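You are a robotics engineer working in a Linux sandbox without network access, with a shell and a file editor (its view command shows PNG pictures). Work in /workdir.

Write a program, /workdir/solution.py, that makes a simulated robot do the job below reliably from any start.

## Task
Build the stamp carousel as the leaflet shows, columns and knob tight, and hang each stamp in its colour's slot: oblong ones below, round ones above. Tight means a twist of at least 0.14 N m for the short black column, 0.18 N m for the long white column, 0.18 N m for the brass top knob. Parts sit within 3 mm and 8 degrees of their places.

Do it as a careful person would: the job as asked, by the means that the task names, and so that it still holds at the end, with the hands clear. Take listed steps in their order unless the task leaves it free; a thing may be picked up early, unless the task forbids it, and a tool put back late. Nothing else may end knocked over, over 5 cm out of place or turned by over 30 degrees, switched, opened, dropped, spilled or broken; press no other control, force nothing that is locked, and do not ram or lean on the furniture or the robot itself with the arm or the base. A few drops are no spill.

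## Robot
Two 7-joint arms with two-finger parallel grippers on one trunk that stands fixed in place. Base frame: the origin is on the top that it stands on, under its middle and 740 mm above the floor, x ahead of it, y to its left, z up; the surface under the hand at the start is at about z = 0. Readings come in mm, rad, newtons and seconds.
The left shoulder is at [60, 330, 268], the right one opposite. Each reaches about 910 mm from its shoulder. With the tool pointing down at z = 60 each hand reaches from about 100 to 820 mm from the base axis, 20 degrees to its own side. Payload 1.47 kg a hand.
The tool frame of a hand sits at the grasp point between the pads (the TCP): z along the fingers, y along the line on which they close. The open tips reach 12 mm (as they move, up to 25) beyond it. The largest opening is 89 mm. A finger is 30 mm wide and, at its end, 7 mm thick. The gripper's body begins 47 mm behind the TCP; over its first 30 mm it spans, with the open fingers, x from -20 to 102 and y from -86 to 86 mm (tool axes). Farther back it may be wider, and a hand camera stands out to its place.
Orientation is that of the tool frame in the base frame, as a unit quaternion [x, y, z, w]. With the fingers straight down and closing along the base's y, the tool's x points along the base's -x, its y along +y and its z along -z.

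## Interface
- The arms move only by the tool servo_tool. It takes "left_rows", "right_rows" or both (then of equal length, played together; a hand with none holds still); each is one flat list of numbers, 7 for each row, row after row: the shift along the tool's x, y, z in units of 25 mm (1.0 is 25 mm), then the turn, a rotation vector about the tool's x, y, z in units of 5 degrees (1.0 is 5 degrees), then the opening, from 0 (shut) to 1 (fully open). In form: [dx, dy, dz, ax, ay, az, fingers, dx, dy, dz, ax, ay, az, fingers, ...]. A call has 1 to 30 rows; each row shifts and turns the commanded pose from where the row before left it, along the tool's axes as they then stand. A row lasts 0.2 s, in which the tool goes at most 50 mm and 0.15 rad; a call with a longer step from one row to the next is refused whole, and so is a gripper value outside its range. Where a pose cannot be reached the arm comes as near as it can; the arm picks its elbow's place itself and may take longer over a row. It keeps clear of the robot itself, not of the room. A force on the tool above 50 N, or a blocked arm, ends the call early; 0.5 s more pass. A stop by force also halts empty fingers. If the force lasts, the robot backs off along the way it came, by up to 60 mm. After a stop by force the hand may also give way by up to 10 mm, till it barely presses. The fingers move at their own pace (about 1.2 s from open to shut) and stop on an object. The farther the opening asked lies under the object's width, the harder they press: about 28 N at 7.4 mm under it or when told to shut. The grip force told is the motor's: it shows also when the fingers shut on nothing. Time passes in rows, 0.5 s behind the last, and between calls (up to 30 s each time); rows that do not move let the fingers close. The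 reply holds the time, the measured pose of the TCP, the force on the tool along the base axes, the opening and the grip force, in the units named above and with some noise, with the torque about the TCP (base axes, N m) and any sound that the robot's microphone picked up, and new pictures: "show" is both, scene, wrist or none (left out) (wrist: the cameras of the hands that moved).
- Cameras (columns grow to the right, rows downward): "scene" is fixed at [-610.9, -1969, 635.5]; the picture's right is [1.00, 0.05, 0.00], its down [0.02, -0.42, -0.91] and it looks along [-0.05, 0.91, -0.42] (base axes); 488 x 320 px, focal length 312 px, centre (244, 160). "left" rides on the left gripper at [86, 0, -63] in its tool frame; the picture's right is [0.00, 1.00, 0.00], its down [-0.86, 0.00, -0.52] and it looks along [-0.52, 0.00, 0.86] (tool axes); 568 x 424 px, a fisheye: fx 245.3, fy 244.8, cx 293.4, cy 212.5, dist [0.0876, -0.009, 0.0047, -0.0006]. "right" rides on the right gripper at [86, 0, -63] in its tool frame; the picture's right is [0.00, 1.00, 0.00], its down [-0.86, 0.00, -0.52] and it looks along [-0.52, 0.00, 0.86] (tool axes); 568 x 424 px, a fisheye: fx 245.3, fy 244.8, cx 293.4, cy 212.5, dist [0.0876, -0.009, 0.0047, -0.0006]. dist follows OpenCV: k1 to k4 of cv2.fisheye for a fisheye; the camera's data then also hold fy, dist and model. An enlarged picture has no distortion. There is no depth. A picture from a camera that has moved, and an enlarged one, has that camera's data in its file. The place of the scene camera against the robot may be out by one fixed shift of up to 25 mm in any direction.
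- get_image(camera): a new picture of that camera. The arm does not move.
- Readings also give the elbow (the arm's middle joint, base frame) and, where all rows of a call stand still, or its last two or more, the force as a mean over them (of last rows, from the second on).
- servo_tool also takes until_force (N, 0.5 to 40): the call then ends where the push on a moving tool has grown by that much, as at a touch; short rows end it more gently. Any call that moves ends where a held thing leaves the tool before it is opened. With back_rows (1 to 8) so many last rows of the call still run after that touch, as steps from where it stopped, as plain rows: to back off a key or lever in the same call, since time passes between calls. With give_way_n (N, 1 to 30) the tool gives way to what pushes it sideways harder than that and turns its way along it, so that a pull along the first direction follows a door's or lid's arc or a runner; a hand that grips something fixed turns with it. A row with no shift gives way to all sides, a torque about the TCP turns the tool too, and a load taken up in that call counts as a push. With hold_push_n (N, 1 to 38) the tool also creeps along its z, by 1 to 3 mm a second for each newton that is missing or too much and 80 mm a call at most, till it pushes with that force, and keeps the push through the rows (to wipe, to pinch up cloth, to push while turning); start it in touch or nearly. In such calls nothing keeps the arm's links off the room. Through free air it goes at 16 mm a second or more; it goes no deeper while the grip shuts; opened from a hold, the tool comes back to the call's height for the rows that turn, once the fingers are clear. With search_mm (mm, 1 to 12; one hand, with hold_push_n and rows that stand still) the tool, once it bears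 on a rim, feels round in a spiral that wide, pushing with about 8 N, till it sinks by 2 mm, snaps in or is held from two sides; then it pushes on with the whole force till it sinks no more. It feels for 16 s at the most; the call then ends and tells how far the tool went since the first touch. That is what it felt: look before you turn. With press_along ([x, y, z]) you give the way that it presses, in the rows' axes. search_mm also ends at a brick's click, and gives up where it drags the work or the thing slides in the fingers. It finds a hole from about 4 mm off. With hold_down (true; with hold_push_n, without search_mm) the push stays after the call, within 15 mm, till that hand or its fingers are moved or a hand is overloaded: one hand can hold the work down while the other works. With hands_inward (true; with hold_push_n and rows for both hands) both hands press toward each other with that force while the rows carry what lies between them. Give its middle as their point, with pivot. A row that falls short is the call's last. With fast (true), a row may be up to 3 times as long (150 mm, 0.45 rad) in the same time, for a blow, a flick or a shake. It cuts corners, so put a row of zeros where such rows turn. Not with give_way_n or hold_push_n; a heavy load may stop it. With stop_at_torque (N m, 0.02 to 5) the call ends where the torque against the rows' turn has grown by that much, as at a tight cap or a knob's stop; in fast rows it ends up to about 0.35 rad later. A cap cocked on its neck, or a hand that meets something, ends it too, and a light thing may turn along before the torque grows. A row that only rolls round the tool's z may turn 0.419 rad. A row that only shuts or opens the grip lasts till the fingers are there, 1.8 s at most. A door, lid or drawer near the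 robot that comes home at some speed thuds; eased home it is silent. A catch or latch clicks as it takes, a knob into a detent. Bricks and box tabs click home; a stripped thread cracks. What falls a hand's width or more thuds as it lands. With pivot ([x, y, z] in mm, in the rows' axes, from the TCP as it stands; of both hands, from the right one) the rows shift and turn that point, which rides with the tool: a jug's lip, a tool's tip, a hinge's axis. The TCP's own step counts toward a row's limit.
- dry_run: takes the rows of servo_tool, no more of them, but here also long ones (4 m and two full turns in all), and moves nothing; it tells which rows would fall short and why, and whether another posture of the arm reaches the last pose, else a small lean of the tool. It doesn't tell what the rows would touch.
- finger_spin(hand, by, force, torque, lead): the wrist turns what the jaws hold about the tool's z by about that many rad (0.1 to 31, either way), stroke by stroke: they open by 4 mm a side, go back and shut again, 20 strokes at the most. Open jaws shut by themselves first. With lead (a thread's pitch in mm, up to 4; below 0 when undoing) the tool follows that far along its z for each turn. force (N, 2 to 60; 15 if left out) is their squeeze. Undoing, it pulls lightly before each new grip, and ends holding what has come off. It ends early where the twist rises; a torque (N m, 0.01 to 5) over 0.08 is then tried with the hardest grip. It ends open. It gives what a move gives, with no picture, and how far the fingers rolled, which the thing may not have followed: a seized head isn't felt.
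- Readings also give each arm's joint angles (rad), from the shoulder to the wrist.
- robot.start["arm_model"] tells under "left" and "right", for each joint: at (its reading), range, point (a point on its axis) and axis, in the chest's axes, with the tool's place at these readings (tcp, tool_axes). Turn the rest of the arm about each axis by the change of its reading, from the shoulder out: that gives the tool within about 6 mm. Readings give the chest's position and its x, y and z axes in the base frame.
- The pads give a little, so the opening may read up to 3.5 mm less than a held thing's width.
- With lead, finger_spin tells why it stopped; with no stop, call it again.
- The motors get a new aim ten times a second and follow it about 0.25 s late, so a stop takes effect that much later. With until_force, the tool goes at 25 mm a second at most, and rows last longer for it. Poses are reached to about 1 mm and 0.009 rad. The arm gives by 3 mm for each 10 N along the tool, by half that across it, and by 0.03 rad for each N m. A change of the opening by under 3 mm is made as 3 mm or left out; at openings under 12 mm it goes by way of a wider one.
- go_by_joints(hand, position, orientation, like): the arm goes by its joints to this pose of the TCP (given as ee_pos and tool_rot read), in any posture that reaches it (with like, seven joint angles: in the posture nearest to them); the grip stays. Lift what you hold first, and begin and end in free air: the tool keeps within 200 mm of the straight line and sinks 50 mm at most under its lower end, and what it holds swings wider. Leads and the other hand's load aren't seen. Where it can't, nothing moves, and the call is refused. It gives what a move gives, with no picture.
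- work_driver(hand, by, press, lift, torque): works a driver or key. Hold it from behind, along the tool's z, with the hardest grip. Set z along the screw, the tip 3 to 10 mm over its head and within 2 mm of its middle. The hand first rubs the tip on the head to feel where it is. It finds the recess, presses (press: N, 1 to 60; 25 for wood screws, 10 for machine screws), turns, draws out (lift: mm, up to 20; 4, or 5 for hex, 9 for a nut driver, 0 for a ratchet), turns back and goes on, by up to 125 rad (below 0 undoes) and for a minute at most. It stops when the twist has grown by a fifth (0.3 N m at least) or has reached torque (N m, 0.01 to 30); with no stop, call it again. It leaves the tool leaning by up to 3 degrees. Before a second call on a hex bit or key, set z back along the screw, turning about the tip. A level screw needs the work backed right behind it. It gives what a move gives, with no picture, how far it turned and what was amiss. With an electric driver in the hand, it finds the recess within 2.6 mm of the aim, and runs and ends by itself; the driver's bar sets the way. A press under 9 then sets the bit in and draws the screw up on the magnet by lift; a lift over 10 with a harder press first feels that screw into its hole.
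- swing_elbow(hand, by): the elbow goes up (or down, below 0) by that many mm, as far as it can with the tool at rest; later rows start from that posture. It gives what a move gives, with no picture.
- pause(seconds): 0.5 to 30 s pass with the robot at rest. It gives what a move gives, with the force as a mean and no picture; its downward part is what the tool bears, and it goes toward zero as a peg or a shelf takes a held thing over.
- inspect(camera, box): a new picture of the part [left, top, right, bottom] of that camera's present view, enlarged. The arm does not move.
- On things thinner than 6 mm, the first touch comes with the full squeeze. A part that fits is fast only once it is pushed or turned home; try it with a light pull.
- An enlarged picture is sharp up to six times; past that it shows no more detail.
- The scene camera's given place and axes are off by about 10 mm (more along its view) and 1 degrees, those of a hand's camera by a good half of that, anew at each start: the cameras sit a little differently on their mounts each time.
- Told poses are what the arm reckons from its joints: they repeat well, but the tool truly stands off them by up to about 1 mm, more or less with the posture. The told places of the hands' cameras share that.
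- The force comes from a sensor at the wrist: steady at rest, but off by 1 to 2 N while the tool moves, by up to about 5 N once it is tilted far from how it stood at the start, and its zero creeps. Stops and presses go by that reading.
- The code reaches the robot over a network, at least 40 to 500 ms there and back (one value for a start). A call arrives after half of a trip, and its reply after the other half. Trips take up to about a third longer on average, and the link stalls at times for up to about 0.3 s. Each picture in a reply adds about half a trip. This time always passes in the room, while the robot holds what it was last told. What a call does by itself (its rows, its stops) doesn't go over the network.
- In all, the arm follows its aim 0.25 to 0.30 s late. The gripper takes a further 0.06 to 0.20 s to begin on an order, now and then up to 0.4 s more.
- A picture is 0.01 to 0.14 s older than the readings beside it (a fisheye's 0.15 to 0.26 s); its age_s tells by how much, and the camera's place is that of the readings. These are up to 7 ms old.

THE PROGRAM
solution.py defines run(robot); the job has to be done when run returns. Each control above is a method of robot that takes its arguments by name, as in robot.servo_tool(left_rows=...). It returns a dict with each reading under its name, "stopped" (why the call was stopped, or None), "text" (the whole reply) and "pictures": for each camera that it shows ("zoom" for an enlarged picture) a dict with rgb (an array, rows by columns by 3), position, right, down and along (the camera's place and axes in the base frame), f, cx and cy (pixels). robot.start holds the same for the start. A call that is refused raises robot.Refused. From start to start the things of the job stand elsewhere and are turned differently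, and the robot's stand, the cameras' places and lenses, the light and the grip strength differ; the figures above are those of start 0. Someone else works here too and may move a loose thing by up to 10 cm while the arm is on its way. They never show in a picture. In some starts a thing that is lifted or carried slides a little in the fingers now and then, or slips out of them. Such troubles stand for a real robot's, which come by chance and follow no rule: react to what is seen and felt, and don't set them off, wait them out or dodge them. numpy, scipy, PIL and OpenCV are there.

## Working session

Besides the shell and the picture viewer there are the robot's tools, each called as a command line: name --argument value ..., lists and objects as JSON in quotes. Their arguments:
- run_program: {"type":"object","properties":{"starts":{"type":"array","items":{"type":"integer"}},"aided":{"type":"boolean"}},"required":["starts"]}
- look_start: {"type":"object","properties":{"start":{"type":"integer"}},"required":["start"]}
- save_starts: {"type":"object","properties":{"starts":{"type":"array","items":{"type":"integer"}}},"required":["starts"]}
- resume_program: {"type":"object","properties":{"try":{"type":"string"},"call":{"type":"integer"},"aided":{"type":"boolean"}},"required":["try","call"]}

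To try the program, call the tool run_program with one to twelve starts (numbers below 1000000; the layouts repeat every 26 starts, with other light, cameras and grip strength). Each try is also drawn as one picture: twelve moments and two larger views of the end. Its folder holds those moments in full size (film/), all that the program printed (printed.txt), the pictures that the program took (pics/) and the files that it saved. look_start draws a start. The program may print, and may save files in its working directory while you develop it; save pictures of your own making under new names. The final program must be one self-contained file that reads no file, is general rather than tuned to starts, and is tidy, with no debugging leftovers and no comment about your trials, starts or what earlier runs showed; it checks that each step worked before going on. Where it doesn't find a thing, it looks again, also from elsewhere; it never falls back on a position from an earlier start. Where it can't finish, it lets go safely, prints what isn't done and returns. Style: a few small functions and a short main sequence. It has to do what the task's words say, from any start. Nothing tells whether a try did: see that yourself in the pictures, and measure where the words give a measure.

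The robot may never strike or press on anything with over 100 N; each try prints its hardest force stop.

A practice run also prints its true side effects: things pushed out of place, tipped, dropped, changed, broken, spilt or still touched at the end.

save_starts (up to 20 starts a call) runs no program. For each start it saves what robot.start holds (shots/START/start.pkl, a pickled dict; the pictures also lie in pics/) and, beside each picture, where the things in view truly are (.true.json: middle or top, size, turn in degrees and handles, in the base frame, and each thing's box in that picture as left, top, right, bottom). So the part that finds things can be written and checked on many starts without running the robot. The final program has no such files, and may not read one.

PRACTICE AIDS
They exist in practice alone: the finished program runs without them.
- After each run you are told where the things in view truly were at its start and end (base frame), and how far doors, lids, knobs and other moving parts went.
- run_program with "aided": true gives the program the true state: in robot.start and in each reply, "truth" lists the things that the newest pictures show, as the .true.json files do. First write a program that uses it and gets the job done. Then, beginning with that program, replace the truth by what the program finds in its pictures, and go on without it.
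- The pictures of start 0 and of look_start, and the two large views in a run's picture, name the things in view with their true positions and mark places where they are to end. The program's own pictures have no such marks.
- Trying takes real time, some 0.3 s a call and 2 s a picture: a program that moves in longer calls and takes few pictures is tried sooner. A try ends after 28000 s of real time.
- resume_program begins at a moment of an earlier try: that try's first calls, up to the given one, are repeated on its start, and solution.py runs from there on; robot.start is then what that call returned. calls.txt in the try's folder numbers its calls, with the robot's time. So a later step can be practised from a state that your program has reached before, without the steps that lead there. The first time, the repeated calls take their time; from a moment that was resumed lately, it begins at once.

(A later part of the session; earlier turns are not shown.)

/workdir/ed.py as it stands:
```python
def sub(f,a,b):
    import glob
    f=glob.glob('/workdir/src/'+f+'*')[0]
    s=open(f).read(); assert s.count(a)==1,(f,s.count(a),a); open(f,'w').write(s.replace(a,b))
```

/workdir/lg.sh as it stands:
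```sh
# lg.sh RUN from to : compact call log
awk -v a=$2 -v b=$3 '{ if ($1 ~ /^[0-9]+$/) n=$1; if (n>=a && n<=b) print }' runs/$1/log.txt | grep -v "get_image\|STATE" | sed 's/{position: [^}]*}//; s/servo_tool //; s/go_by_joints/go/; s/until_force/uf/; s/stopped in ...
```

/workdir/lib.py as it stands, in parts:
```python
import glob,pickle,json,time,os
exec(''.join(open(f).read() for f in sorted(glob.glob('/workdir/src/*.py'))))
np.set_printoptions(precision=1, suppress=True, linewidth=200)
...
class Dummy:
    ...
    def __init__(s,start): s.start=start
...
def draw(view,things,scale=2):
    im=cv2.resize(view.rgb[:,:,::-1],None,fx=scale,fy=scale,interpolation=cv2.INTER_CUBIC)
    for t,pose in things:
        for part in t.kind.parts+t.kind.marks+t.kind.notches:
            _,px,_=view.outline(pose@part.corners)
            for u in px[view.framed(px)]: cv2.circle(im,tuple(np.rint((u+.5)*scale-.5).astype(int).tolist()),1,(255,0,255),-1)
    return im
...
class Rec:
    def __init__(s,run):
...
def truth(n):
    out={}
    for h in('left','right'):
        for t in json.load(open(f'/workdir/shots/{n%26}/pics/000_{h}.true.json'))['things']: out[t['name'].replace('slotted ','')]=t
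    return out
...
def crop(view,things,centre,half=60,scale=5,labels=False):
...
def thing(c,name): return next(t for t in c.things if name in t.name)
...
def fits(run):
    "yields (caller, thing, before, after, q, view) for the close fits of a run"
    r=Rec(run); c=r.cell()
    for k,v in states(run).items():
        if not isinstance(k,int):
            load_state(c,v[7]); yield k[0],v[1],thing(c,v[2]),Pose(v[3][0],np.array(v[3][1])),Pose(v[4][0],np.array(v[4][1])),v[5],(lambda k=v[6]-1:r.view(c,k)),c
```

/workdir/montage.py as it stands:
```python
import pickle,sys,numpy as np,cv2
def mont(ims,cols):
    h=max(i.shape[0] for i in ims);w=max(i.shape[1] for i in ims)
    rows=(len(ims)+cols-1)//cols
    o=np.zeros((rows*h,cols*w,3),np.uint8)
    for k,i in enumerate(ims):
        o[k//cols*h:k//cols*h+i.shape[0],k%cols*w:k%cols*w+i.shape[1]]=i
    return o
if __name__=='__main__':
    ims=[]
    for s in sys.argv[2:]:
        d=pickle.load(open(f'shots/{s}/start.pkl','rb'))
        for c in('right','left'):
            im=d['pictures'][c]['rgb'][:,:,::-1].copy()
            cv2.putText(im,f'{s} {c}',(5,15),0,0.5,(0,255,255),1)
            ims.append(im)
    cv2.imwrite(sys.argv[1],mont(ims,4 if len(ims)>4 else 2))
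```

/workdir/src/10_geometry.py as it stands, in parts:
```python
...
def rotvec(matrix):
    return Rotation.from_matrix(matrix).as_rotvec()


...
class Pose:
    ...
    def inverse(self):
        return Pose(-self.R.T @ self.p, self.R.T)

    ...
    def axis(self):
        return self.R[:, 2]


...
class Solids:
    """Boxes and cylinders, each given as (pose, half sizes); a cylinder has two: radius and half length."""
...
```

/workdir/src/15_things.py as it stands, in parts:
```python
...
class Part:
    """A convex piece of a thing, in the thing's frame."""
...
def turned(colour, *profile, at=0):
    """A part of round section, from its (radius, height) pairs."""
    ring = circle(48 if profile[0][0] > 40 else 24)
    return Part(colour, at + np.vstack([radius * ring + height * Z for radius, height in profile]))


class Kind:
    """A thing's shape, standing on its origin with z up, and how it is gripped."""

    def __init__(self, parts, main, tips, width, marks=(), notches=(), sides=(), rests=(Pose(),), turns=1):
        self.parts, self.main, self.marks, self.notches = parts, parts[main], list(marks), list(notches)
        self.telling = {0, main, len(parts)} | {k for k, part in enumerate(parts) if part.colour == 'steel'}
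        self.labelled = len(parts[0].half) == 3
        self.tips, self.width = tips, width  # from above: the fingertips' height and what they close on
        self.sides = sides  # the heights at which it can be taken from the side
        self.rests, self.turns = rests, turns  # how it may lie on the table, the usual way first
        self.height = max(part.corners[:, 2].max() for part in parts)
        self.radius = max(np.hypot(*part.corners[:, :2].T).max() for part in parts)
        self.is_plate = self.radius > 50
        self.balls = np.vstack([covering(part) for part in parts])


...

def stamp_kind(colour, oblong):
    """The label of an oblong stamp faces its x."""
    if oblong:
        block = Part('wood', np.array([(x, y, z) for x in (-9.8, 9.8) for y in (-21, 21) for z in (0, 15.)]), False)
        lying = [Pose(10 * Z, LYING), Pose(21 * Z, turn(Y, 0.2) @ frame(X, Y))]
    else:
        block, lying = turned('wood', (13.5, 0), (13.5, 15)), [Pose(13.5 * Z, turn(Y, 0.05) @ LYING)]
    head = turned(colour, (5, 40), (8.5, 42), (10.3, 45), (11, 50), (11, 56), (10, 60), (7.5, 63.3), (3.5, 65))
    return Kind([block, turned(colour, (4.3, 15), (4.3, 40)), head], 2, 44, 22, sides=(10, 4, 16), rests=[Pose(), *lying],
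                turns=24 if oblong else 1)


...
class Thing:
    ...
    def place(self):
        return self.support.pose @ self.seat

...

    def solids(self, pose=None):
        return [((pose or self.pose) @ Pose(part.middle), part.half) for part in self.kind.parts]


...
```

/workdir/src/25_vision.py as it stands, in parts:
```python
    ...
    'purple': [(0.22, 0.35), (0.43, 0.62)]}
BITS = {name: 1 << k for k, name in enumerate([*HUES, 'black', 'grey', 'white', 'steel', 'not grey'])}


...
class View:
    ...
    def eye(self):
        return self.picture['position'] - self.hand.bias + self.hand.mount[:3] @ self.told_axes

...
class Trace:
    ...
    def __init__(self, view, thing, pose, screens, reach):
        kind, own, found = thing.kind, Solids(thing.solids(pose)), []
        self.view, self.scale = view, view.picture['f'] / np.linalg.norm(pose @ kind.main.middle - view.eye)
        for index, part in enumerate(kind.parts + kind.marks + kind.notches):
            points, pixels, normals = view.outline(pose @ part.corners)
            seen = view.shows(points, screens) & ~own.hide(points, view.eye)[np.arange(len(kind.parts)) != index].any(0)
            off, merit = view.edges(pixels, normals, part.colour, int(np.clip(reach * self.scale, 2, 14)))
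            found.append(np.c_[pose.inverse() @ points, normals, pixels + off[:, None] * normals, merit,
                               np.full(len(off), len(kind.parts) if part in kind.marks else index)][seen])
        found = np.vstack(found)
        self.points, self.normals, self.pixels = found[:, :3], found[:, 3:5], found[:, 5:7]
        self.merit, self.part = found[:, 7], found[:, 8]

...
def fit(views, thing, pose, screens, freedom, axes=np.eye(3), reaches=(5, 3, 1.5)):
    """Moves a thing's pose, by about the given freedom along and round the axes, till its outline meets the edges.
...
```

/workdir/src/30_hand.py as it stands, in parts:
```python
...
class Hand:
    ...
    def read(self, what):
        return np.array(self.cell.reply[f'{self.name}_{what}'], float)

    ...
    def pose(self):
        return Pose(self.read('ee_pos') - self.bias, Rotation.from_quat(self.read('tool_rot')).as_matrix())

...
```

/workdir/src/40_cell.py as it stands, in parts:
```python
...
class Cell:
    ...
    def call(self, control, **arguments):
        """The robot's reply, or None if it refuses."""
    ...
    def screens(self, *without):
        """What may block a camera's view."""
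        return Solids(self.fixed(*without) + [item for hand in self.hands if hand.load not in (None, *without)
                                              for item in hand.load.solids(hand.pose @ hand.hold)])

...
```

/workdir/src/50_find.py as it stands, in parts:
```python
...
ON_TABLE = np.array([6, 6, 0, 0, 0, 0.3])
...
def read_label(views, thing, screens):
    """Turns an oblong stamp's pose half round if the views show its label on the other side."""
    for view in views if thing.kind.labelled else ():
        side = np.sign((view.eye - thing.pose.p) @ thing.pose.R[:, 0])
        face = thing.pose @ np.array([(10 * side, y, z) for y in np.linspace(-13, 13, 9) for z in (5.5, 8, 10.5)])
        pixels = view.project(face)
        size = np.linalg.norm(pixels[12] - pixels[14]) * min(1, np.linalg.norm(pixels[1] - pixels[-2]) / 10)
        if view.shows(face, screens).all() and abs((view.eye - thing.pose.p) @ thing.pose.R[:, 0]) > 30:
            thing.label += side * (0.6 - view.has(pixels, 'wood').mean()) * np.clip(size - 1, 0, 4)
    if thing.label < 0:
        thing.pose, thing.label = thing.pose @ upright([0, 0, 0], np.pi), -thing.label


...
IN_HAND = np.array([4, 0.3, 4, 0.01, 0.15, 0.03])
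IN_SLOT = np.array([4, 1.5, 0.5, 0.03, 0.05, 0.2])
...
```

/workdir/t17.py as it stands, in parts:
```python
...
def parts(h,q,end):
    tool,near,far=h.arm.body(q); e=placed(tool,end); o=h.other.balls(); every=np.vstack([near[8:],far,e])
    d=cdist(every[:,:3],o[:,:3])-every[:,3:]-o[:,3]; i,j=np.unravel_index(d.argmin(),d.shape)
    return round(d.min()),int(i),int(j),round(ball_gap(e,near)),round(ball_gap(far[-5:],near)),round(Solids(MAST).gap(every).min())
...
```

```bash
cd /workdir && grep "purple" runs/026_start33/log.txt | head -3; grep "purple" runs/027_start33/log.txt | head -5; cat > t21.py <<'E'
# t21.py RUN call[:caller] ... : overlay of the fits made right after these calls;  env H (half size), C (columns)
from lib import *
import sys
ims=[]; H=int(os.environ.get('H',70)); C=int(os.environ.get('C',4)); S=max(1,round(1500/C/2/H))
want=[a.split(':') for a in sys.argv[2:]]
for n,caller,t,a,b,q,view,c in fits(sys.argv[1]):
    if any(w[0] in(str(n),'') and all(x in caller+t.name for x in w[1:]) for w in want):
        v=view()
        im=crop(v,[(t,b)] if not os.environ.get('N') else [],b@[0,0,t.kind.height/2],H,S).copy(); cv2.putText(im,f'{n} {caller[-8:]} {q:.2f}',(5,20),0,.6,(0,255,0),2); ims.append(im)
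while len(ims)%C: ims.append(ims[0]*0)
cv2.imwrite('v/a.png',np.vstack([np.hstack(ims[k:k+C]) for k in range(0,len(ims),C)]))
E
H=65 python3 t21.py 027_start33 :purple
```

```text
# search purple oblong stamp [ 213.1 -100.7    0. ] ax[0. 0. 1.] yaw -102 lab 5.6 0.79*
# !! Not done: large disc, long white column, red oblong stamp, orange oblong stamp, yellow oblong stamp, green oblong stamp, teal oblong stamp, blue oblong stamp, purple oblong stamp, black oblong stamp, small disc, brass knob, red round stamp, white round stamp, green round stamp, yellow round stamp, blue round stamp, black round stamp
# == take purple oblong stamp right at [ 213.1 -100.7    0. ] open 40 hold axis [0.0, 0.0, -1.0] d 0
# fit check_target purple oblong stamp q0.70 d[ 0.  -0.3  0. ] w[0.  0.  0.3] at[ 213.1 -101.     0. ]
# fit check_target purple oblong stamp q0.72 d[-0.1 -0.4  0. ] w[ 0.   0.  -0.5] at[ 213.1 -101.5    0. ]
# == seat purple oblong stamp right
# fit check_hold purple oblong stamp q0.63 d[-1.1 -0.   6.8] w[ 0.4 -8.1  2.2] at[216.7  -1.2  84.7]
```

View /workdir/v/a.png

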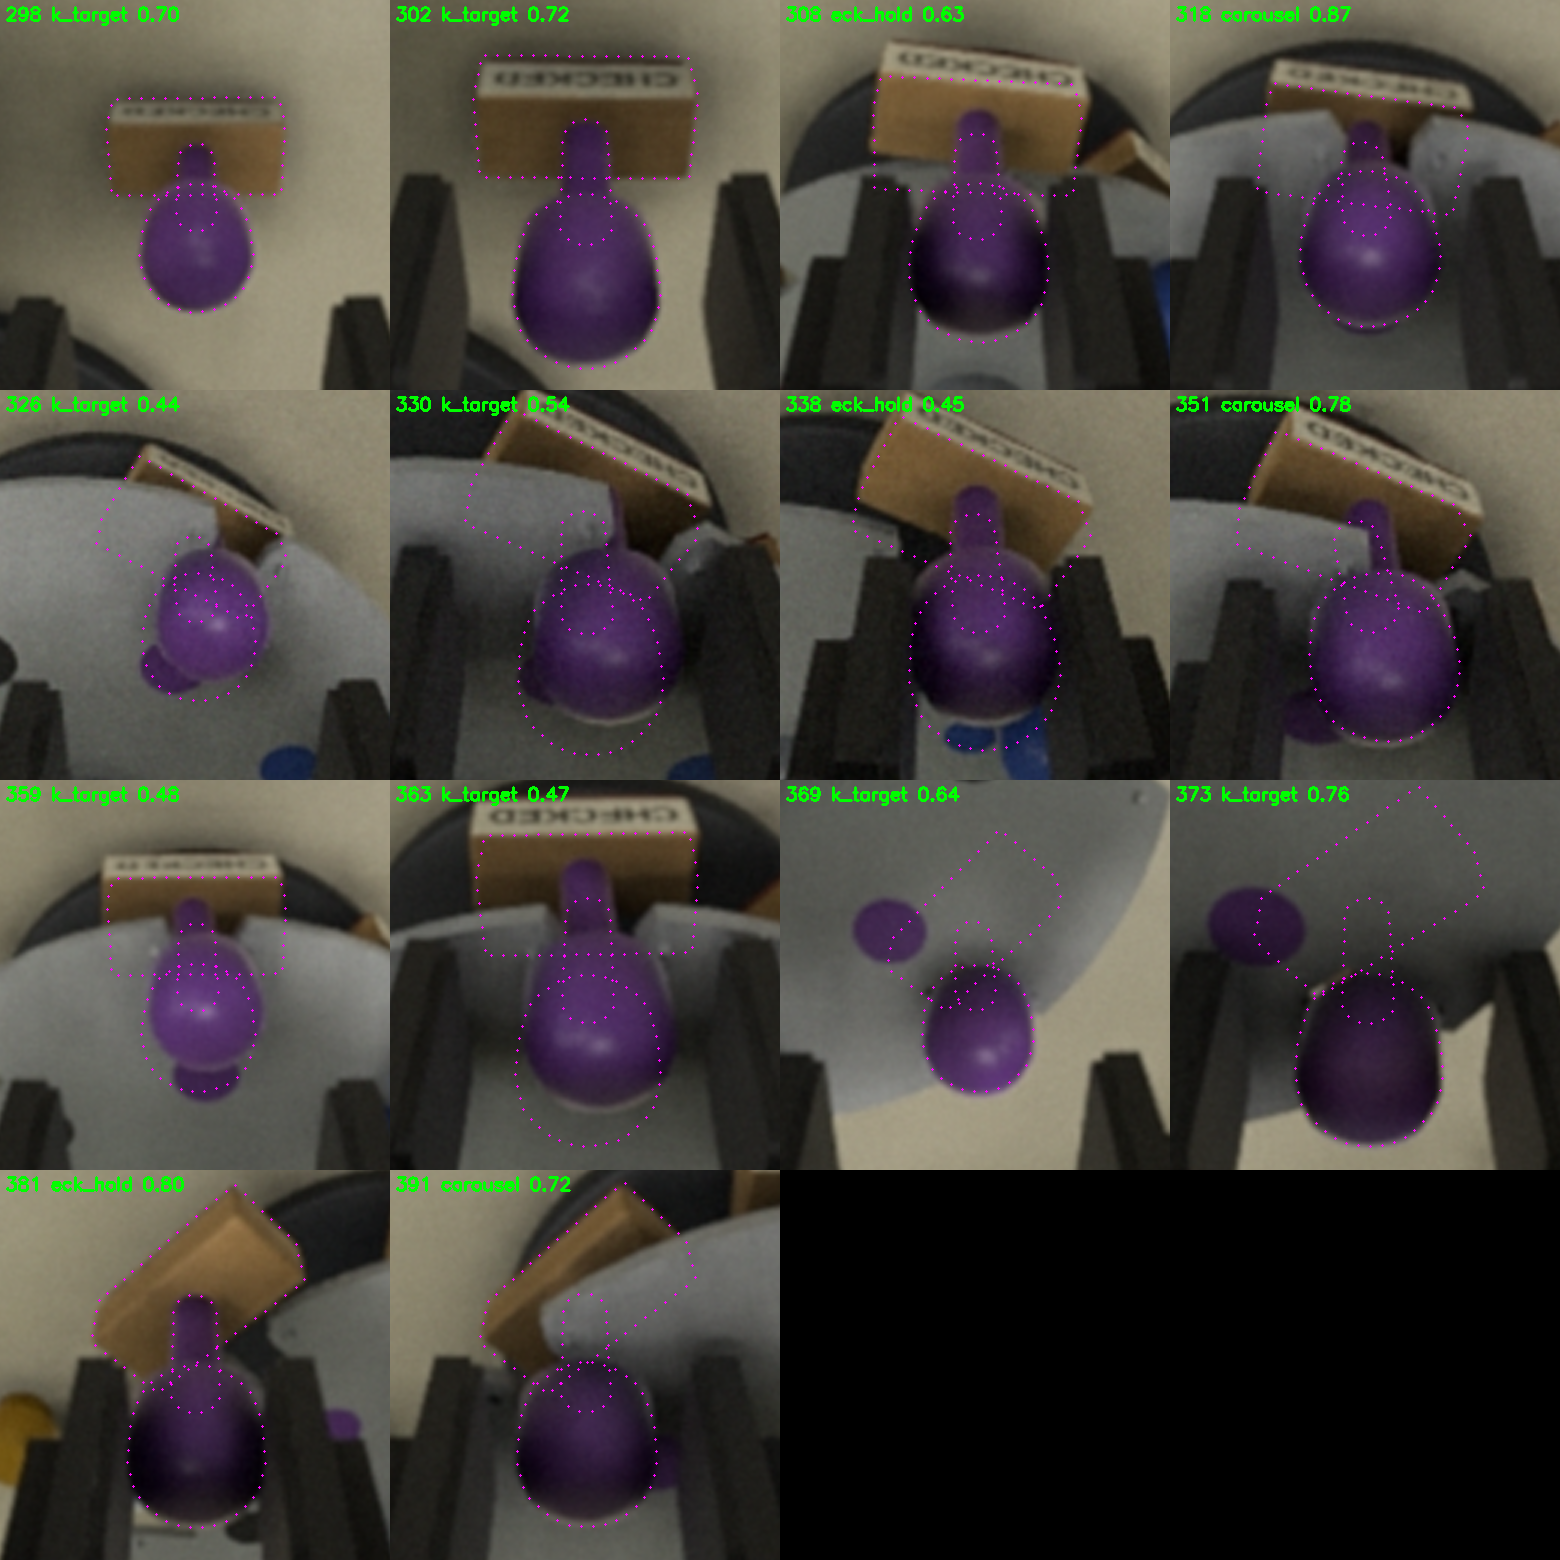

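```bash
cd /workdir && W=170 sh lg.sh 027_start33 418 530 | grep -v " go \|uf:3,n:[234],d:\[-*0.[01],-*0.[01],[347]" | head -100
```

```text
418 1027.6 L {n:1,o:49} p[271.5,473.8,356.5] F[0.5,0.1,0.4] w48.6
# fit check_target small disc q0.75 d[-0.1  0.5  0. ] w[ 0.  0. -0.] at[534.9 351.1   0. ]
422 1032.0 L {n:1,d:[-0.1,-0.5,0.0],o:49} p[534.7,350.3,109.9] F[0.6,0.0,0.4] w48.6
# fit check_target small disc q0.69 d[0.2 0.5 0. ] w[0.  0.  0.1] at[535.1 351.7   0. ]
426 1038.8 L {n:1,o:0} p[534.9,350.8,30.7] F[0.5,0.3,0.9] w31.1
427 1040.3 L {n:4,d:[0.0,0.0,-85.0],o:0} p[534.6,350.7,115.5] F[0.6,0.1,-0.9] w30.8
# == seat small disc left
# fit check_hold small disc q0.65 d[ 0.1  0.5 -0.8] w[-0.3  0.3  3.3] at[316.7   8.6 227.2]
432 1046.0 L {n:1,d:[-0.0,-0.4,0.8],o:0,w:[0.0,-0.0,-3.0]} p[316.3,9.4,256.3] F[0.3,0.2,-0.8] w30.8
433 1048.9 L {uf:2.5,n:19,d:[0.3,0.3,55.0],o:0} p[316.3,8.9,230.6] F[0.4,0.4,1.0] w30.8 TOUCH11
434 1056.3 L {hold_push_n:10,search_mm:5,,n:3,o:0} p[318.2,12.3,206.4] F[0.4,0.6,0.9] w30.8 the left tool went since the first touch:[1.8, 3.3, -24.2] stopped in row 3 (l
435 1057.6 L {n:1,o:45} p[318.2,12.3,206.3] F[0.7,0.3,0.6] w44.4
# == check_seat small disc
438 1060.2 L {n:2,d:[0.0,0.0,-39.5],o:45} p[318.9,13.0,245.6] F[0.4,0.3,0.2] w44.4
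# fit find_on_carousel small disc q0.28 d[-1.2  1.4  0. ] w[ 0.   0.  -0.7] at[317.9  10.9 176. ]
# !! Trying again:the small disc does not sit right.
# == back_off 
439 1062.2 L {n:2,d:[0.0,0.0,-40.0],o:45} p[319.1,12.7,285.1] F[0.6,0.1,0.4] w44.4
# == locate small disc
# fit find_on_carousel small disc q0.60 d[-1.4  1.6  0. ] w[0.  0.  4.5] at[318.1  11.2 176. ]
# == take brass knob right at [ 280.4 -127.7    0. ] open 50 hold axis [0.0, 0.0, -1.0] d -65
453 1087.3 R {n:1,o:50} p[284.5,-451.0,356.3] F[-0.1,-0.9,0.8] w49.7
# fit check_target brass knob q0.73 d[ 0.2 -0.9  0. ] w[0.  0.  6.6] at[ 280.6 -128.6    0. ]
457 1093.1 R {n:2,d:[0.9,-0.0,0.0],o:50,w:[0.0,0.0,-7.0]} p[280.9,-126.9,109.7] F[0.4,-1.2,0.5] w49.7
# fit check_target brass knob q0.64 d[ 0.4 -0.9  0. ] w[ 0.   0.  15.7] at[ 281.  -129.5    0. ]
461 1099.7 R {n:1,o:0} p[281.0,-127.3,35.7] F[0.2,-1.1,0.8] w31.8
462 1101.2 R {n:4,d:[0.0,0.0,-85.0],o:0} p[280.2,-127.5,120.9] F[0.3,-1.0,-1.1] w31.8
# == seat brass knob right
# fit check_hold brass knob q0.62 d[-3.  -0.1  2.7] w[0.1 5.  0.1] at[317.2  10.7 239.3]
# fit check_carousel small disc q0.58 d[0.2 0.5 0. ] w[0.  0.  0.1] at[318.3  11.7 176. ]
467 1107.8 R {n:1,d:[0.5,0.0,-0.0],o:0} p[317.9,12.3,277.7] F[0.2,-0.5,-1.1] w31.8
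468 1109.6 R {uf:3,n:1,d:[0.0,5.9,28.0],o:0} p[322.5,8.8,249.9] F[0.4,-1.1,-1.1] w31.8
469 1112.2 R {uf:3,n:12,d:[0.0,-0.1,22.0],o:0} p[323.0,9.0,235.8] F[0.4,-0.9,0.7] w31.8 TOUCH10
470 1113.1 R {n:1,d:[0.0,-0.0,-4.0],o:0} p[323.0,9.1,239.3] F[0.1,-0.8,-0.9] w31.8
471 1114.0 R {n:1,d:[-0.2,-6.0,0.0],o:0} p[317.6,12.5,239.4] F[-0.2,-0.8,-1.3] w31.8
472 1115.7 R {uf:3,n:9,d:[0.0,-0.0,13.0],o:0} p[317.9,12.5,235.6] F[1.4,-0.2,-2.0] w31.5 TOUCH5
473 1121.1 R {hold_push_n:10,search_mm:5,,n:3,o:0} p[317.5,11.6,235.4] F[4.4,4.4,-3.0] w31.5 the right tool went since the first touch:[-0.9, -1.2, 0.0] stopped in row 3 
# == back_off 
474 1123.0 R {n:2,d:[-0.0,-0.0,-40.0],o:0} p[315.3,10.3,274.8] F[-0.1,-0.7,-0.9] w31.5
# == find_carousel 
475 1123.9 L {n:1,o:45} p[271.3,474.5,356.0] F[0.7,0.4,0.4] w44.4
476 1125.8 R {n:2,d:[1.0,0.2,-44.6],o:0} p[315.1,9.9,320.6] F[0.3,-0.6,-1.2] w31.5
# == seat brass knob right
# fit check_hold brass knob q0.64 d[-2.4 -0.3  6.5] w[ 0.1 10.4 -0. ] at[318.4  11.9 236. ]
# fit check_carousel small disc q0.59 d[0.2 0.4 0. ] w[0.  0.  0.1] at[317.8  11.8 176. ]
# == set_down brass knob right
# fit check_hold brass knob q0.63 d[-0.6 -0.1  0.4] w[-0.1 -0.7  0.1] at[ 341.7 -188.8   85. ]
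498 1161.6 R {n:1,d:[0.0,0.1,-0.0],o:0} p[348.3,-186.3,126.4] F[-0.5,-0.7,-0.7] w31.5
499 1165.4 R {uf:3,n:3,d:[14.0,-0.3,75.7],o:0} p[348.1,-185.4,49.4] F[0.0,-1.2,-0.8] w31.5
500 1167.3 R {uf:3,n:6,d:[2.2,-0.0,11.8],o:0} p[348.2,-185.8,41.0] F[-0.8,-0.7,0.9] w31.5 TOUCH6
501 1168.6 R {n:1,o:46} p[348.2,-185.8,40.9] F[-0.5,-0.6,0.7] w45.1
502 1169.9 R {n:3,d:[0.0,0.0,-85.0],o:46} p[361.6,-178.8,124.9] F[-0.3,-0.9,0.9] w44.8
# == take brass knob right at [ 342.6 -189.5    0. ] open 50 hold axis [-0.0, 0.0, -1.0] d -81
503 1171.1 R {n:1,o:50} p[362.2,-178.2,124.6] F[-0.6,-1.1,0.6] w50.0
# fit check_target brass knob q0.76 d[0.6 0.1 0. ] w[-0.   0.   8.7] at[ 343.2 -189.4    0. ]
507 1174.8 R {n:2,d:[0.6,0.2,0.0],o:50,w:[0.0,-0.0,-9.0]} p[343.4,-187.5,109.7] F[-0.3,-0.2,0.2] w50.0
# fit check_target brass knob q0.59 d[0.8 0.9 0. ] w[ 0.  -0.  -9.4] at[ 344.  -188.4    0. ]
511 1180.9 R {n:1,d:[1.5,-0.1,0.0],o:50} p[344.3,-186.4,35.6] F[0.0,-0.6,0.4] w50.0
512 1182.4 R {n:1,o:0} p[344.4,-186.4,35.6] F[0.2,-0.9,0.5] w31.8
513 1183.9 R {n:4,d:[-0.0,0.0,-85.0],o:0} p[344.0,-187.1,120.2] F[-0.4,-0.9,-1.1] w31.8
# == seat brass knob right
# fit check_hold brass knob q0.61 d[-4.  -0.1  2.4] w[-0.   5.  -0.1] at[316.9   9.7 240.1]
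# fit check_carousel small disc q0.58 d[ 0.1 -0.1  0. ] w[0. 0. 0.] at[318.   11.6 176. ]
518 1190.7 R {n:1,d:[-0.0,0.3,0.0],o:0} p[318.8,13.3,278.0] F[0.2,-0.6,-1.2] w31.8
519 1192.5 R {uf:3,n:1,d:[0.0,5.9,28.0],o:0} p[323.6,9.8,249.8] F[-0.1,-0.5,-0.8] w31.8
520 1195.1 R {uf:3,n:11,d:[0.0,-0.1,22.0],o:0} p[323.3,10.1,235.6] F[-0.2,-0.9,0.8] w31.8 TOUCH10
521 1196.0 R {n:1,d:[-0.0,0.0,-4.0],o:0} p[322.9,9.7,239.5] F[0.1,-0.3,-1.4] w31.8
522 1196.9 R {n:1,d:[-0.2,-5.8,-0.0],o:0} p[318.8,13.3,239.4] F[0.0,-0.5,-1.1] w31.8
523 1198.5 R {uf:3,n:9,d:[0.0,-0.0,13.0],o:0} p[318.7,14.1,235.2] F[0.7,1.7,-0.2] w31.8 TOUCH5
524 1215.8 R {hold_push_n:10,search_mm:5,,n:3,o:0} p[319.3,12.7,235.2] F[-0.8,9.2,6.5] w31.8 the right tool went since the first touch:[0.1, -1.3, 0.0]
# == back_off 
525 1217.7 R {n:2,d:[-0.0,-0.0,-40.0],o:0} p[319.4,7.5,268.1] F[0.1,-0.5,-1.8] w31.8
# == find_carousel 
526 1218.6 L {n:1,o:45} p[271.2,474.7,355.7] F[0.7,0.5,0.7] w44.4
527 1219.8 R {n:2,d:[0.7,-0.0,-44.8],o:0} p[319.4,7.6,313.3] F[-0.1,-0.7,-1.2] w31.8
```

```bash
cd /workdir && H=60 python3 t21.py 027_start33 456:knob 460:knob 466:knob 494:knob 497:knob 506:knob 510:knob 517:knob && cp v/a.png v/b.png && H=170 C=4 python3 t21.py 027_start33 425:small 431:small 438:small 466:small && python3 -c "
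import cv2,numpy as np
a,b=cv2.imread('v/a.png'),cv2.imread('v/b.png'); a=cv2.resize(a,(b.shape[1],a.shape[0]*b.shape[1]//a.shape[1])); cv2.imwrite('v/a.png',np.vstack([b,a]))"
```

```text
(no output)
```

View /workdir/v/a.png

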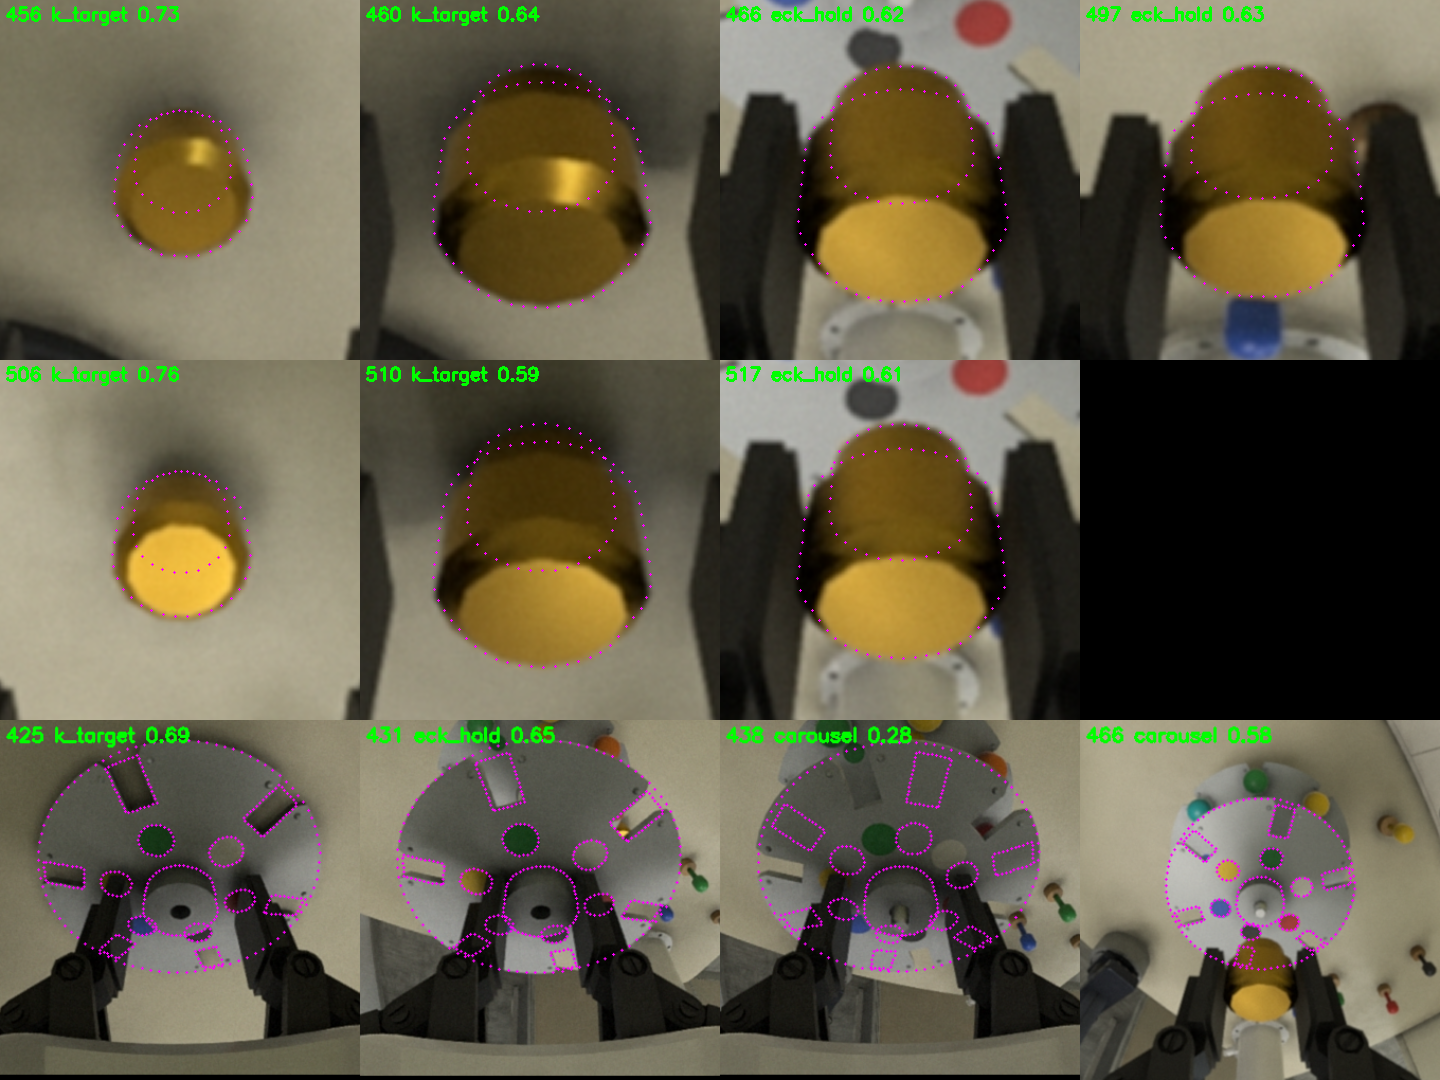

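```bash
cd /workdir && cat > p1.py <<'E'
from ed import sub
sub('15','''    def __init__(self, parts, main, tips, width, marks=(), notches=(), sides=(), rests=(Pose(),), turns=1):
        self.parts, self.main, self.marks, self.notches = parts, parts[main], list(marks), list(notches)
        self.telling = {0, main, len(parts)} | {k for k, part in enumerate(parts) if part.colour == 'steel'}
        self.labelled = len(parts[0].half) == 3
''','''    def __init__(self, parts, main, tips, width, marks=(), notches=(), labels=(), sides=(), rests=(Pose(),), turns=1):
        self.parts, self.main = parts, parts[main]
        self.marks, self.notches, self.labels = list(marks), list(notches), list(labels)
        self.telling = {0, main, len(parts)} | {k for k, part in enumerate(parts) if part.colour == 'steel'}
''')
sub('15','''def stamp_kind(colour, oblong):
    """The label of an oblong stamp faces its x."""
    if oblong:
        block = Part('wood', np.array([(x, y, z) for x in (-9.8, 9.8) for y in (-21, 21) for z in (0, 15.)]), False)
        lying''','''def cuboid(colour, *spans):
    return Part(colour, np.array(list(product(*spans)), float), is_round=False)


def stamp_kind(colour, oblong):
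    """The label of an oblong stamp faces its x."""
    labels = [cuboid('paper', (9.9, 10.3), (-21, 21), (2, 15))] if oblong else []
    if oblong:
        block = cuboid('wood', (-9.8, 9.8), (-21, 21), (2, 15))
        lying''')
sub('15','''sides=(10, 4, 16), rests=[Pose(), *lying],
                turns=24 if oblong else 1)''','''labels=labels, sides=(10, 4, 16),
                rests=[Pose(), *lying], turns=24 if oblong else 1)''')
sub('15','''    def solids(self, pose=None):
        return [((pose or self.pose) @ Pose(part.middle), part.half) for part in self.kind.parts]''','''    def solids(self, pose=None, parts=None):
        return [((pose or self.pose) @ Pose(part.middle), part.half) for part in parts or self.kind.parts]''')
sub('25',"""'black', 'grey', 'white', 'steel', 'not grey'])}""","""'black', 'grey', 'white', 'steel', 'not grey'])}
BITS['paper'] = BITS['table'] | BITS['white']""")
sub('25','''        kind, own, found = thing.kind, Solids(thing.solids(pose)), []
''','''        kind, bodies, found = thing.kind, thing.kind.parts + thing.kind.labels, []
        own = Solids(thing.solids(pose, bodies))
''')
sub('25','''        for index, part in enumerate(kind.parts + kind.marks + kind.notches):''','''        for index, part in enumerate(bodies + kind.marks + kind.notches):''')
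sub('25','''[np.arange(len(kind.parts)) != index]''','''[np.arange(len(bodies)) != index]''')
sub('25','''len(kind.parts) if part in kind.marks else index)''','''-1 if part in kind.marks else index)''')
sub('15','''{0, main, len(parts)} |''','''{0, main, -1} |''')
import re,glob
for f in glob.glob('src/*.py')+['lib.py']:
    s=open(f).read(); s=s.replace('kind.labelled','kind.labels').replace('t.kind.parts+t.kind.marks+t.kind.notches','t.kind.parts+t.kind.marks+t.kind.notches+t.kind.labels'); open(f,'w').write(s)
E
python3 p1.py; cat > t23.py <<'E'
from lib import *
from scipy.optimize import minimize
import sys
data=[]
for run in ('027_start33',):
  for n,caller,t,a,b,q,view,c in fits(run):
    if 'knob' in t.name and n<640 and (caller=='check_target' or caller=='check_hold' and abs(a.axis[2])>.999 and n in(466,517,595)):
        v=view(); data.append((n,caller,t,a if caller=='check_hold' else b,v,c.screens(t),v.hand.pose,v.hand.bias.copy(),v.hand.mount.copy()))
print([d[0] for d in data])
def score(x,show=False):
    rn,zs,rb,zb,rt,h,zc=x; tot=0
    for n,caller,t,p,v,sc,tool,bias,mount in data:
        v.hand.bias,v.hand.mount=bias,mount
        t.kind=Kind([turned('yellow',(rn,0),(rn,zs)),turned('yellow',(rn,zs),(rb,zc),(rb,zb),(rt,h))],1,11,32)
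        p2,q=fit([v],t,p,sc,ON_TABLE*[.3,.3,0,0,0,0],reaches=(2,1.5)); tot+=q
        if show:
            p3,q3=fit([v],t,p,sc,IN_HAND,tool.R); m=t.kind.main.middle
            print(n,caller,round(q,2),(p2.p-p.p),'free',round(q3,2),(p3@m-p@m)@tool.R,np.degrees(rotvec(p3.R@p.R.T)@tool.R))
    return -tot/len(data)
x=np.array([12,10,16,24,12,30,10.2]); print(score(x,True))
r=minimize(score,x,method='Nelder-Mead',options=dict(maxfev=250,initial_simplex=np.vstack([x,x+1.2*np.eye(7)]))); print(r.x,r.fun); score(r.x,True)
E
timeout 500 python3 t23.py
```

```text
[456, 460, 466, 506, 510, 517, 585, 589, 637]
456 check_target 0.72 [-0.  -0.2  0. ] free 0.73 [-3.2  0.   5.4] [ 0.  -9.8  0.1]
460 check_target 0.58 [-0.1  0.4  0. ] free 0.71 [-3.7  0.   2.7] [0.  5.5 0. ]
466 check_hold 0.52 [-0.2  0.4  0. ] free 0.61 [-2.7 -0.1  2.6] [0.1 4.2 0.1]
506 check_target 0.7 [-0.2  0.1  0. ] free 0.77 [-1.7  0.   3.3] [0.  0.5 0. ]
510 check_target 0.6 [-0.3 -0.1  0. ] free 0.68 [-3.  -0.2  2.3] [-0.   3.3 -0.2]
517 check_hold 0.56 [-0.8 -0.6  0. ] free 0.63 [-3.8 -0.1  2.2] [ 0.   5.2 -0.1]
585 check_target 0.79 [-0. -0.  0.] free 0.78 [-0.6  0.   1.3] [-0.  -3.1  0.1]
589 check_target 0.61 [0.2 0.1 0. ] free 0.69 [-2.6  0.   2.1] [-0.1  2.5 -0.2]
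637 check_target 0.73 [-0.4 -0.2  0. ] free 0.79 [-1.8 -0.1  4. ] [ 0.   0.5 -0.1]
-0.6447836210873302
[12.1  9.9 15.5 25.1 11.1 29.7 11.4] -0.7465708611324108
456 check_target 0.75 [ 0.1 -0.3  0. ] free 0.71 [-1.3  0.   1.8] [0.  3.2 0.1]
460 check_target 0.75 [-0.2  0.6  0. ] free 0.73 [-0.5  0.  -0. ] [ 0.  -0.7  0.4]
466 check_hold 0.69 [-0.2  0.1  0. ] free 0.66 [ 0.2 -0.2 -0.2] [ 0.1 -0.4  0.1]
506 check_target 0.75 [0.2 0.2 0. ] free 0.75 [ 0.3 -0.1  0.8] [0. 0. 0.]
510 check_target 0.76 [-0.8 -0.5  0. ] free 0.75 [-0.9 -0.1 -0.1] [ 0.  -0.1 -0.2]
517 check_hold 0.67 [-0.9 -0.9  0. ] free 0.62 [-0.9 -0.2 -0.4] [-0.  -0.5 -0.1]
585 check_target 0.83 [ 0.3 -0.1  0. ] free 0.81 [ 0.6  0.  -0.7] [-0.   0.2  0. ]
589 check_target 0.73 [-0.5  0.5  0. ] free 0.74 [-0.6 -0.1 -0.2] [-0.  -0.8 -0. ]
637 check_target 0.79 [0.1 0.1 0. ] free 0.75 [ 0.3 -0.   1.5] [0.  1.3 0.1]
```

```bash
cd /workdir && cat > p1.py <<'E'
from ed import sub
sub('15',"turned('yellow', (16, 10), (16, 24), (12, 30))]","turned('yellow', (12, 10), (15.6, 11.3), (15.6, 25), (11.2, 29.8))]")
E
python3 p1.py; cat > t24.py <<'E'
from lib import *
from scipy.optimize import minimize
data=[]
for run in ('027_start33','023_start7'):
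  for n,caller,t,a,b,q,view,c in fits(run):
    if 'oblong' in t.name and (caller=='check_target' and b.p[2]<1 and n%2 or caller=='check_hold' and n<160 and run[2]=='7'):
        v=view(); data.append((n,caller,t,a if caller=='check_hold' else b,v,c.screens(t),v.hand.pose,v.hand.bias.copy(),v.hand.mount.copy()))
print(len(data))
def score(x,show=False):
    hx,hy,zb,zt,ly,lb,lt=x; tot=0
    for n,caller,t,p,v,sc,tool,bias,mount in data:
        v.hand.bias,v.hand.mount=bias,mount; k=t.kind
        t.kind=Kind([cuboid('wood',(-hx,hx),(-hy,hy),(zb,zt))]+k.parts[1:],2,44,22,labels=[cuboid('paper',(hx+.1,hx+.4),(-ly,ly),(lb,lt))])
        p2,q=fit([v],t,p,sc,ON_TABLE*[.3,.3,0,0,0,.1],reaches=(2,1.5)); tot+=q
        if show:
            p3,q3=fit([v],t,p,sc,IN_HAND,tool.R); m=t.kind.main.middle
            print(n,caller,t.name[:5],round(q,2),(p2.p-p.p),'free',round(q3,2),(p3@m-p@m)@tool.R,np.degrees(rotvec(p3.R@p.R.T)@tool.R))
    return -tot/len(data)
x=np.array([9.8,21,2,15,21,2,15]); print(score(x))
r=minimize(score,x,method='Nelder-Mead',options=dict(maxfev=130,initial_simplex=np.vstack([x,x+.8*np.eye(7)]))); print(r.x.round(2).tolist(),r.fun); score(r.x,True)
E
timeout 550 python3 t24.py
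```

```text
18
-0.7724995784344951
[9.0, 20.45, 2.4, 16.38, 20.97, 2.04, 15.6] -0.7981034543477408
69 check_target red o 0.87 [-0.2 -0.3  0. ] free 0.84 [ 0.3  0.  -0. ] [-0.1  0.2  0.4]
73 check_target red o 0.9 [-0.2 -0.7  0. ] free 0.91 [-0.  -0.   0.7] [-0.   0.3 -0.1]
78 check_hold red o 0.83 [ 0.  -0.4  0. ] free 0.85 [0.9 0.1 0. ] [ 0.4 -1.   0.1]
104 check_hold orang 0.67 [-1.1  0.1 -0. ] free 0.64 [ 0.7  0.6 -1.2] [ 0.4 -1.4 -0.7]
130 check_hold yello 0.72 [0.7 0.4 0. ] free 0.72 [ 1.5 -0.4 -0. ] [-0.4 -1.2  0.1]
145 check_target green 0.88 [ 0.1 -0.1  0. ] free 0.86 [-0.6 -0.   0.9] [ 0.   1.2 -1.8]
149 check_target green 0.75 [ 0.3 -0.1 -0. ] free 0.75 [ 0.7 -0.   0.3] [-0.  -1.1  0.1]
155 check_hold green 0.82 [-0.2  0.4  0. ] free 0.8 [ 1.2 -0.4 -0.5] [ 0.  -1.1 -0.8]
169 check_target teal  0.83 [ 0.2 -0.1  0. ] free 0.8 [ 0.2 -0.1  0.2] [ 0.   0.  -0.1]
173 check_target teal  0.72 [ 0.2 -0.1  0. ] free 0.71 [ 0.8 -0.  -0.1] [-0.  -0.9 -0.2]
169 check_target red o 0.91 [-0.1 -0.2  0. ] free 0.9 [ 0.5 -0.  -0.3] [-0.1  0.6  0.2]
173 check_target red o 0.8 [-0.1 -0.7  0. ] free 0.81 [ 1.  -0.  -0.2] [-0.  -0.3  0.3]
195 check_target orang 0.81 [ 0.1 -0.4  0. ] free 0.81 [-0.1  0.1  0.5] [-0.1  0.4 -1. ]
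199 check_target orang 0.69 [ 0.2 -0.3  0. ] free 0.69 [0.2 0.  0.5] [-0.  -0.4 -0.2]
319 check_target yello 0.83 [-0.2  0.6  0. ] free 0.82 [ 1.3 -0.1 -0.7] [ 0.1 -0.2  0. ]
323 check_target yello 0.79 [-0.2  0.7  0. ] free 0.81 [ 0.3 -0.   0.6] [-0.1  0.1  0. ]
369 check_target teal  0.83 [0.1 0.  0. ] free 0.85 [ 1.4 -0.  -1.2] [ 0.1 -1.2  0.2]
373 check_target teal  0.73 [ 0.5 -0.2 -0. ] free 0.74 [ 0.6 -0.   0.5] [ 0.  -0.9 -0.5]
```

```bash
cd /workdir && cat > p1.py <<'E'
from ed import sub
sub('15',"cuboid('paper', (9.9, 10.3), (-21, 21), (2, 15))","cuboid('paper', (9.6, 9.9), (-21, 21), (2, 15.4))")
sub('15',"cuboid('wood', (-9.8, 9.8), (-21, 21), (2, 15))","cuboid('wood', (-9.5, 9.5), (-20.7, 20.7), (2.3, 15.8))")
E
python3 p1.py; cat > t25.py <<'E'
from lib import *
T=truth(7); print({k:v['size'] for k,v in T.items() if 'red' in k or 'disc' in k})
ims=[]
for n,caller,t,a,b,q,view,c in fits('027_start33'):
    if 'oblong' in t.name and (caller=='find_on_carousel' or caller=='check_hold'):
        v=view(); ax=v.hand.pose.R if caller=='check_hold' else t.place.R
        p,q2=fit([v],t,a,c.screens(t),IN_HAND if caller=='check_hold' else IN_SLOT,ax,**(dict(reaches=(8,5,3,1.5)) if caller=='check_hold' else {})); m=t.kind.main.middle
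        off=t.place.inverse()@p
        print(n,caller[-4:],t.name[:5],'%.2f %.2f'%(q,q2),(p@m-a@m)@ax,np.degrees(rotvec(p.R@a.R.T)@ax),'' if caller=='check_hold' else ('off',off.p,round(np.degrees(off.yaw),1)))
        if caller!='check_hold' or n==308: im=crop(v,[(t,p)],p@[0,0,33],62,3).copy(); cv2.putText(im,f'{n} {q2:.2f}',(5,20),0,.6,(0,255,0),2); ims.append(im)
while len(ims)%4: ims.append(ims[0]*0)
cv2.imwrite('v/a.png',np.vstack([np.hstack(ims[k:k+4]) for k in range(0,min(12,len(ims)),4)]))
E
python3 t25.py
```

```text
{'large disc': [183.0, 183.0, 16.0], 'red oblong stamp': [42.0, 22.0, 65.0], 'small disc': [133.0, 134.0, 16.0], 'red round stamp': [27.0, 27.0, 65.0]}
78 hold red o 0.67 0.86 [0.2 0.1 0.6] [ 0.4 -1.4  0.1] 
88 usel red o 0.62 0.91 [ 0.6 -0.1 -0.2] [ 0.   1.6 -0.2] ('off', array([-0.7,  0.2, -0.2]), np.float64(0.2))
104 hold orang 0.60 0.67 [ 0.   0.6 -0.7] [ 0.5 -1.7 -0.9] 
114 usel orang 0.63 0.70 [ 0.1 -0.6 -0.2] [-0.3  1.5  0.4] ('off', array([-0.2, -0.9, -0.1]), np.float64(0.8))
130 hold yello 0.63 0.74 [ 0.4 -0.4  0.8] [-0.4 -1.1 -0.1] 
140 usel yello 0.54 0.77 [ 0.7 -0.1 -0.2] [-0.1  1.4  0.5] ('off', array([-0.3, -0.4, -0.2]), np.float64(0.0))
155 hold green 0.69 0.82 [ 0.5 -0.4  0.1] [ 0.1 -1.4 -0.6] 
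165 usel green 0.59 0.88 [ 0.6 -0.2 -0.2] [-0.   1.  -0.1] ('off', array([-0.2, -0. , -0.2]), np.float64(-0.4))
179 hold teal  0.64 0.78 [0.3 0.1 0.6] [-0.2 -1.3 -0.1] 
189 usel teal  0.61 0.91 [ 0.6  0.4 -0.2] [-0.2  1.   0.7] ('off', array([-0.6, -0.7, -0.2]), np.float64(0.2))
207 hold teal  0.66 0.76 [-1.  -0.5  1. ] [ 1.  -0.7  0. ] 
217 usel teal  0.65 0.77 [0.4 0.4 0.2] [0.  1.6 0.6] ('off', array([1. , 0.1, 0.2]), np.float64(0.5))
231 hold blue  0.85 0.81 [-2.1 -0.2  1.4] [-0.1  1.4  0.2] 
235 hold blue  0.86 0.79 [-0.7 -0.   0.7] [-0.1  7.6 -0.6] 
257 hold blue  0.61 0.66 [ 0.7 -0.6  1.5] [ 0.7 -1.5 -3. ] 
267 usel blue  0.61 0.91 [ 0.9  0.6 -0.1] [-0.3  1.4  5.3] ('off', array([-0.4, -1.2, -0.1]), np.float64(4.3))
283 hold blue  0.67 0.65 [ 0.3 -0.9  0.7] [ 1.2 -0.3 -1.7] 
293 usel blue  0.59 0.85 [ 1.5  0.2 -0.1] [0.  1.5 2.5] ('off', array([-0.3, -0.3, -0. ]), np.float64(0.8))
308 hold purpl 0.63 0.75 [0.8 0.1 6.7] [ 0.  -1.2  6.9] 
318 usel purpl 0.87 0.86 [ 3.  -0.2 -0. ] [ 0.4  0.3 -6.1] ('off', array([-0.3,  0.4, -0. ]), np.float64(-6.2))
338 hold purpl 0.45 0.81 [ 8.6 -0.5  1. ] [ 0.4 -1.3 -0.6] 
351 usel purpl 0.78 0.75 [ 6.6  2.3 -0.1] [3.3 4.3 1.7] ('off', array([1.6, 5.5, 0.2]), np.float64(0.5))
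381 hold purpl 0.80 0.65 [ 0.2 -0.1  4.9] [ 0.3  0.8 -2.6] 
391 usel purpl 0.72 0.58 [ 1.  -0.8 -0.4] [-0.3 -0.2  0.7] ('off', array([-0.1, -1.1, -0.4]), np.float64(1.0))
406 hold black 0.61 0.71 [-0.6 -0.   1. ] [-0.2 -1.  -1.2] 
416 usel black 0.56 0.71 [ 0.6 -0.5 -0.1] [ 0.3  2.  -0.7] ('off', array([-0.8,  0.7, -0. ]), np.float64(-0.6))
```

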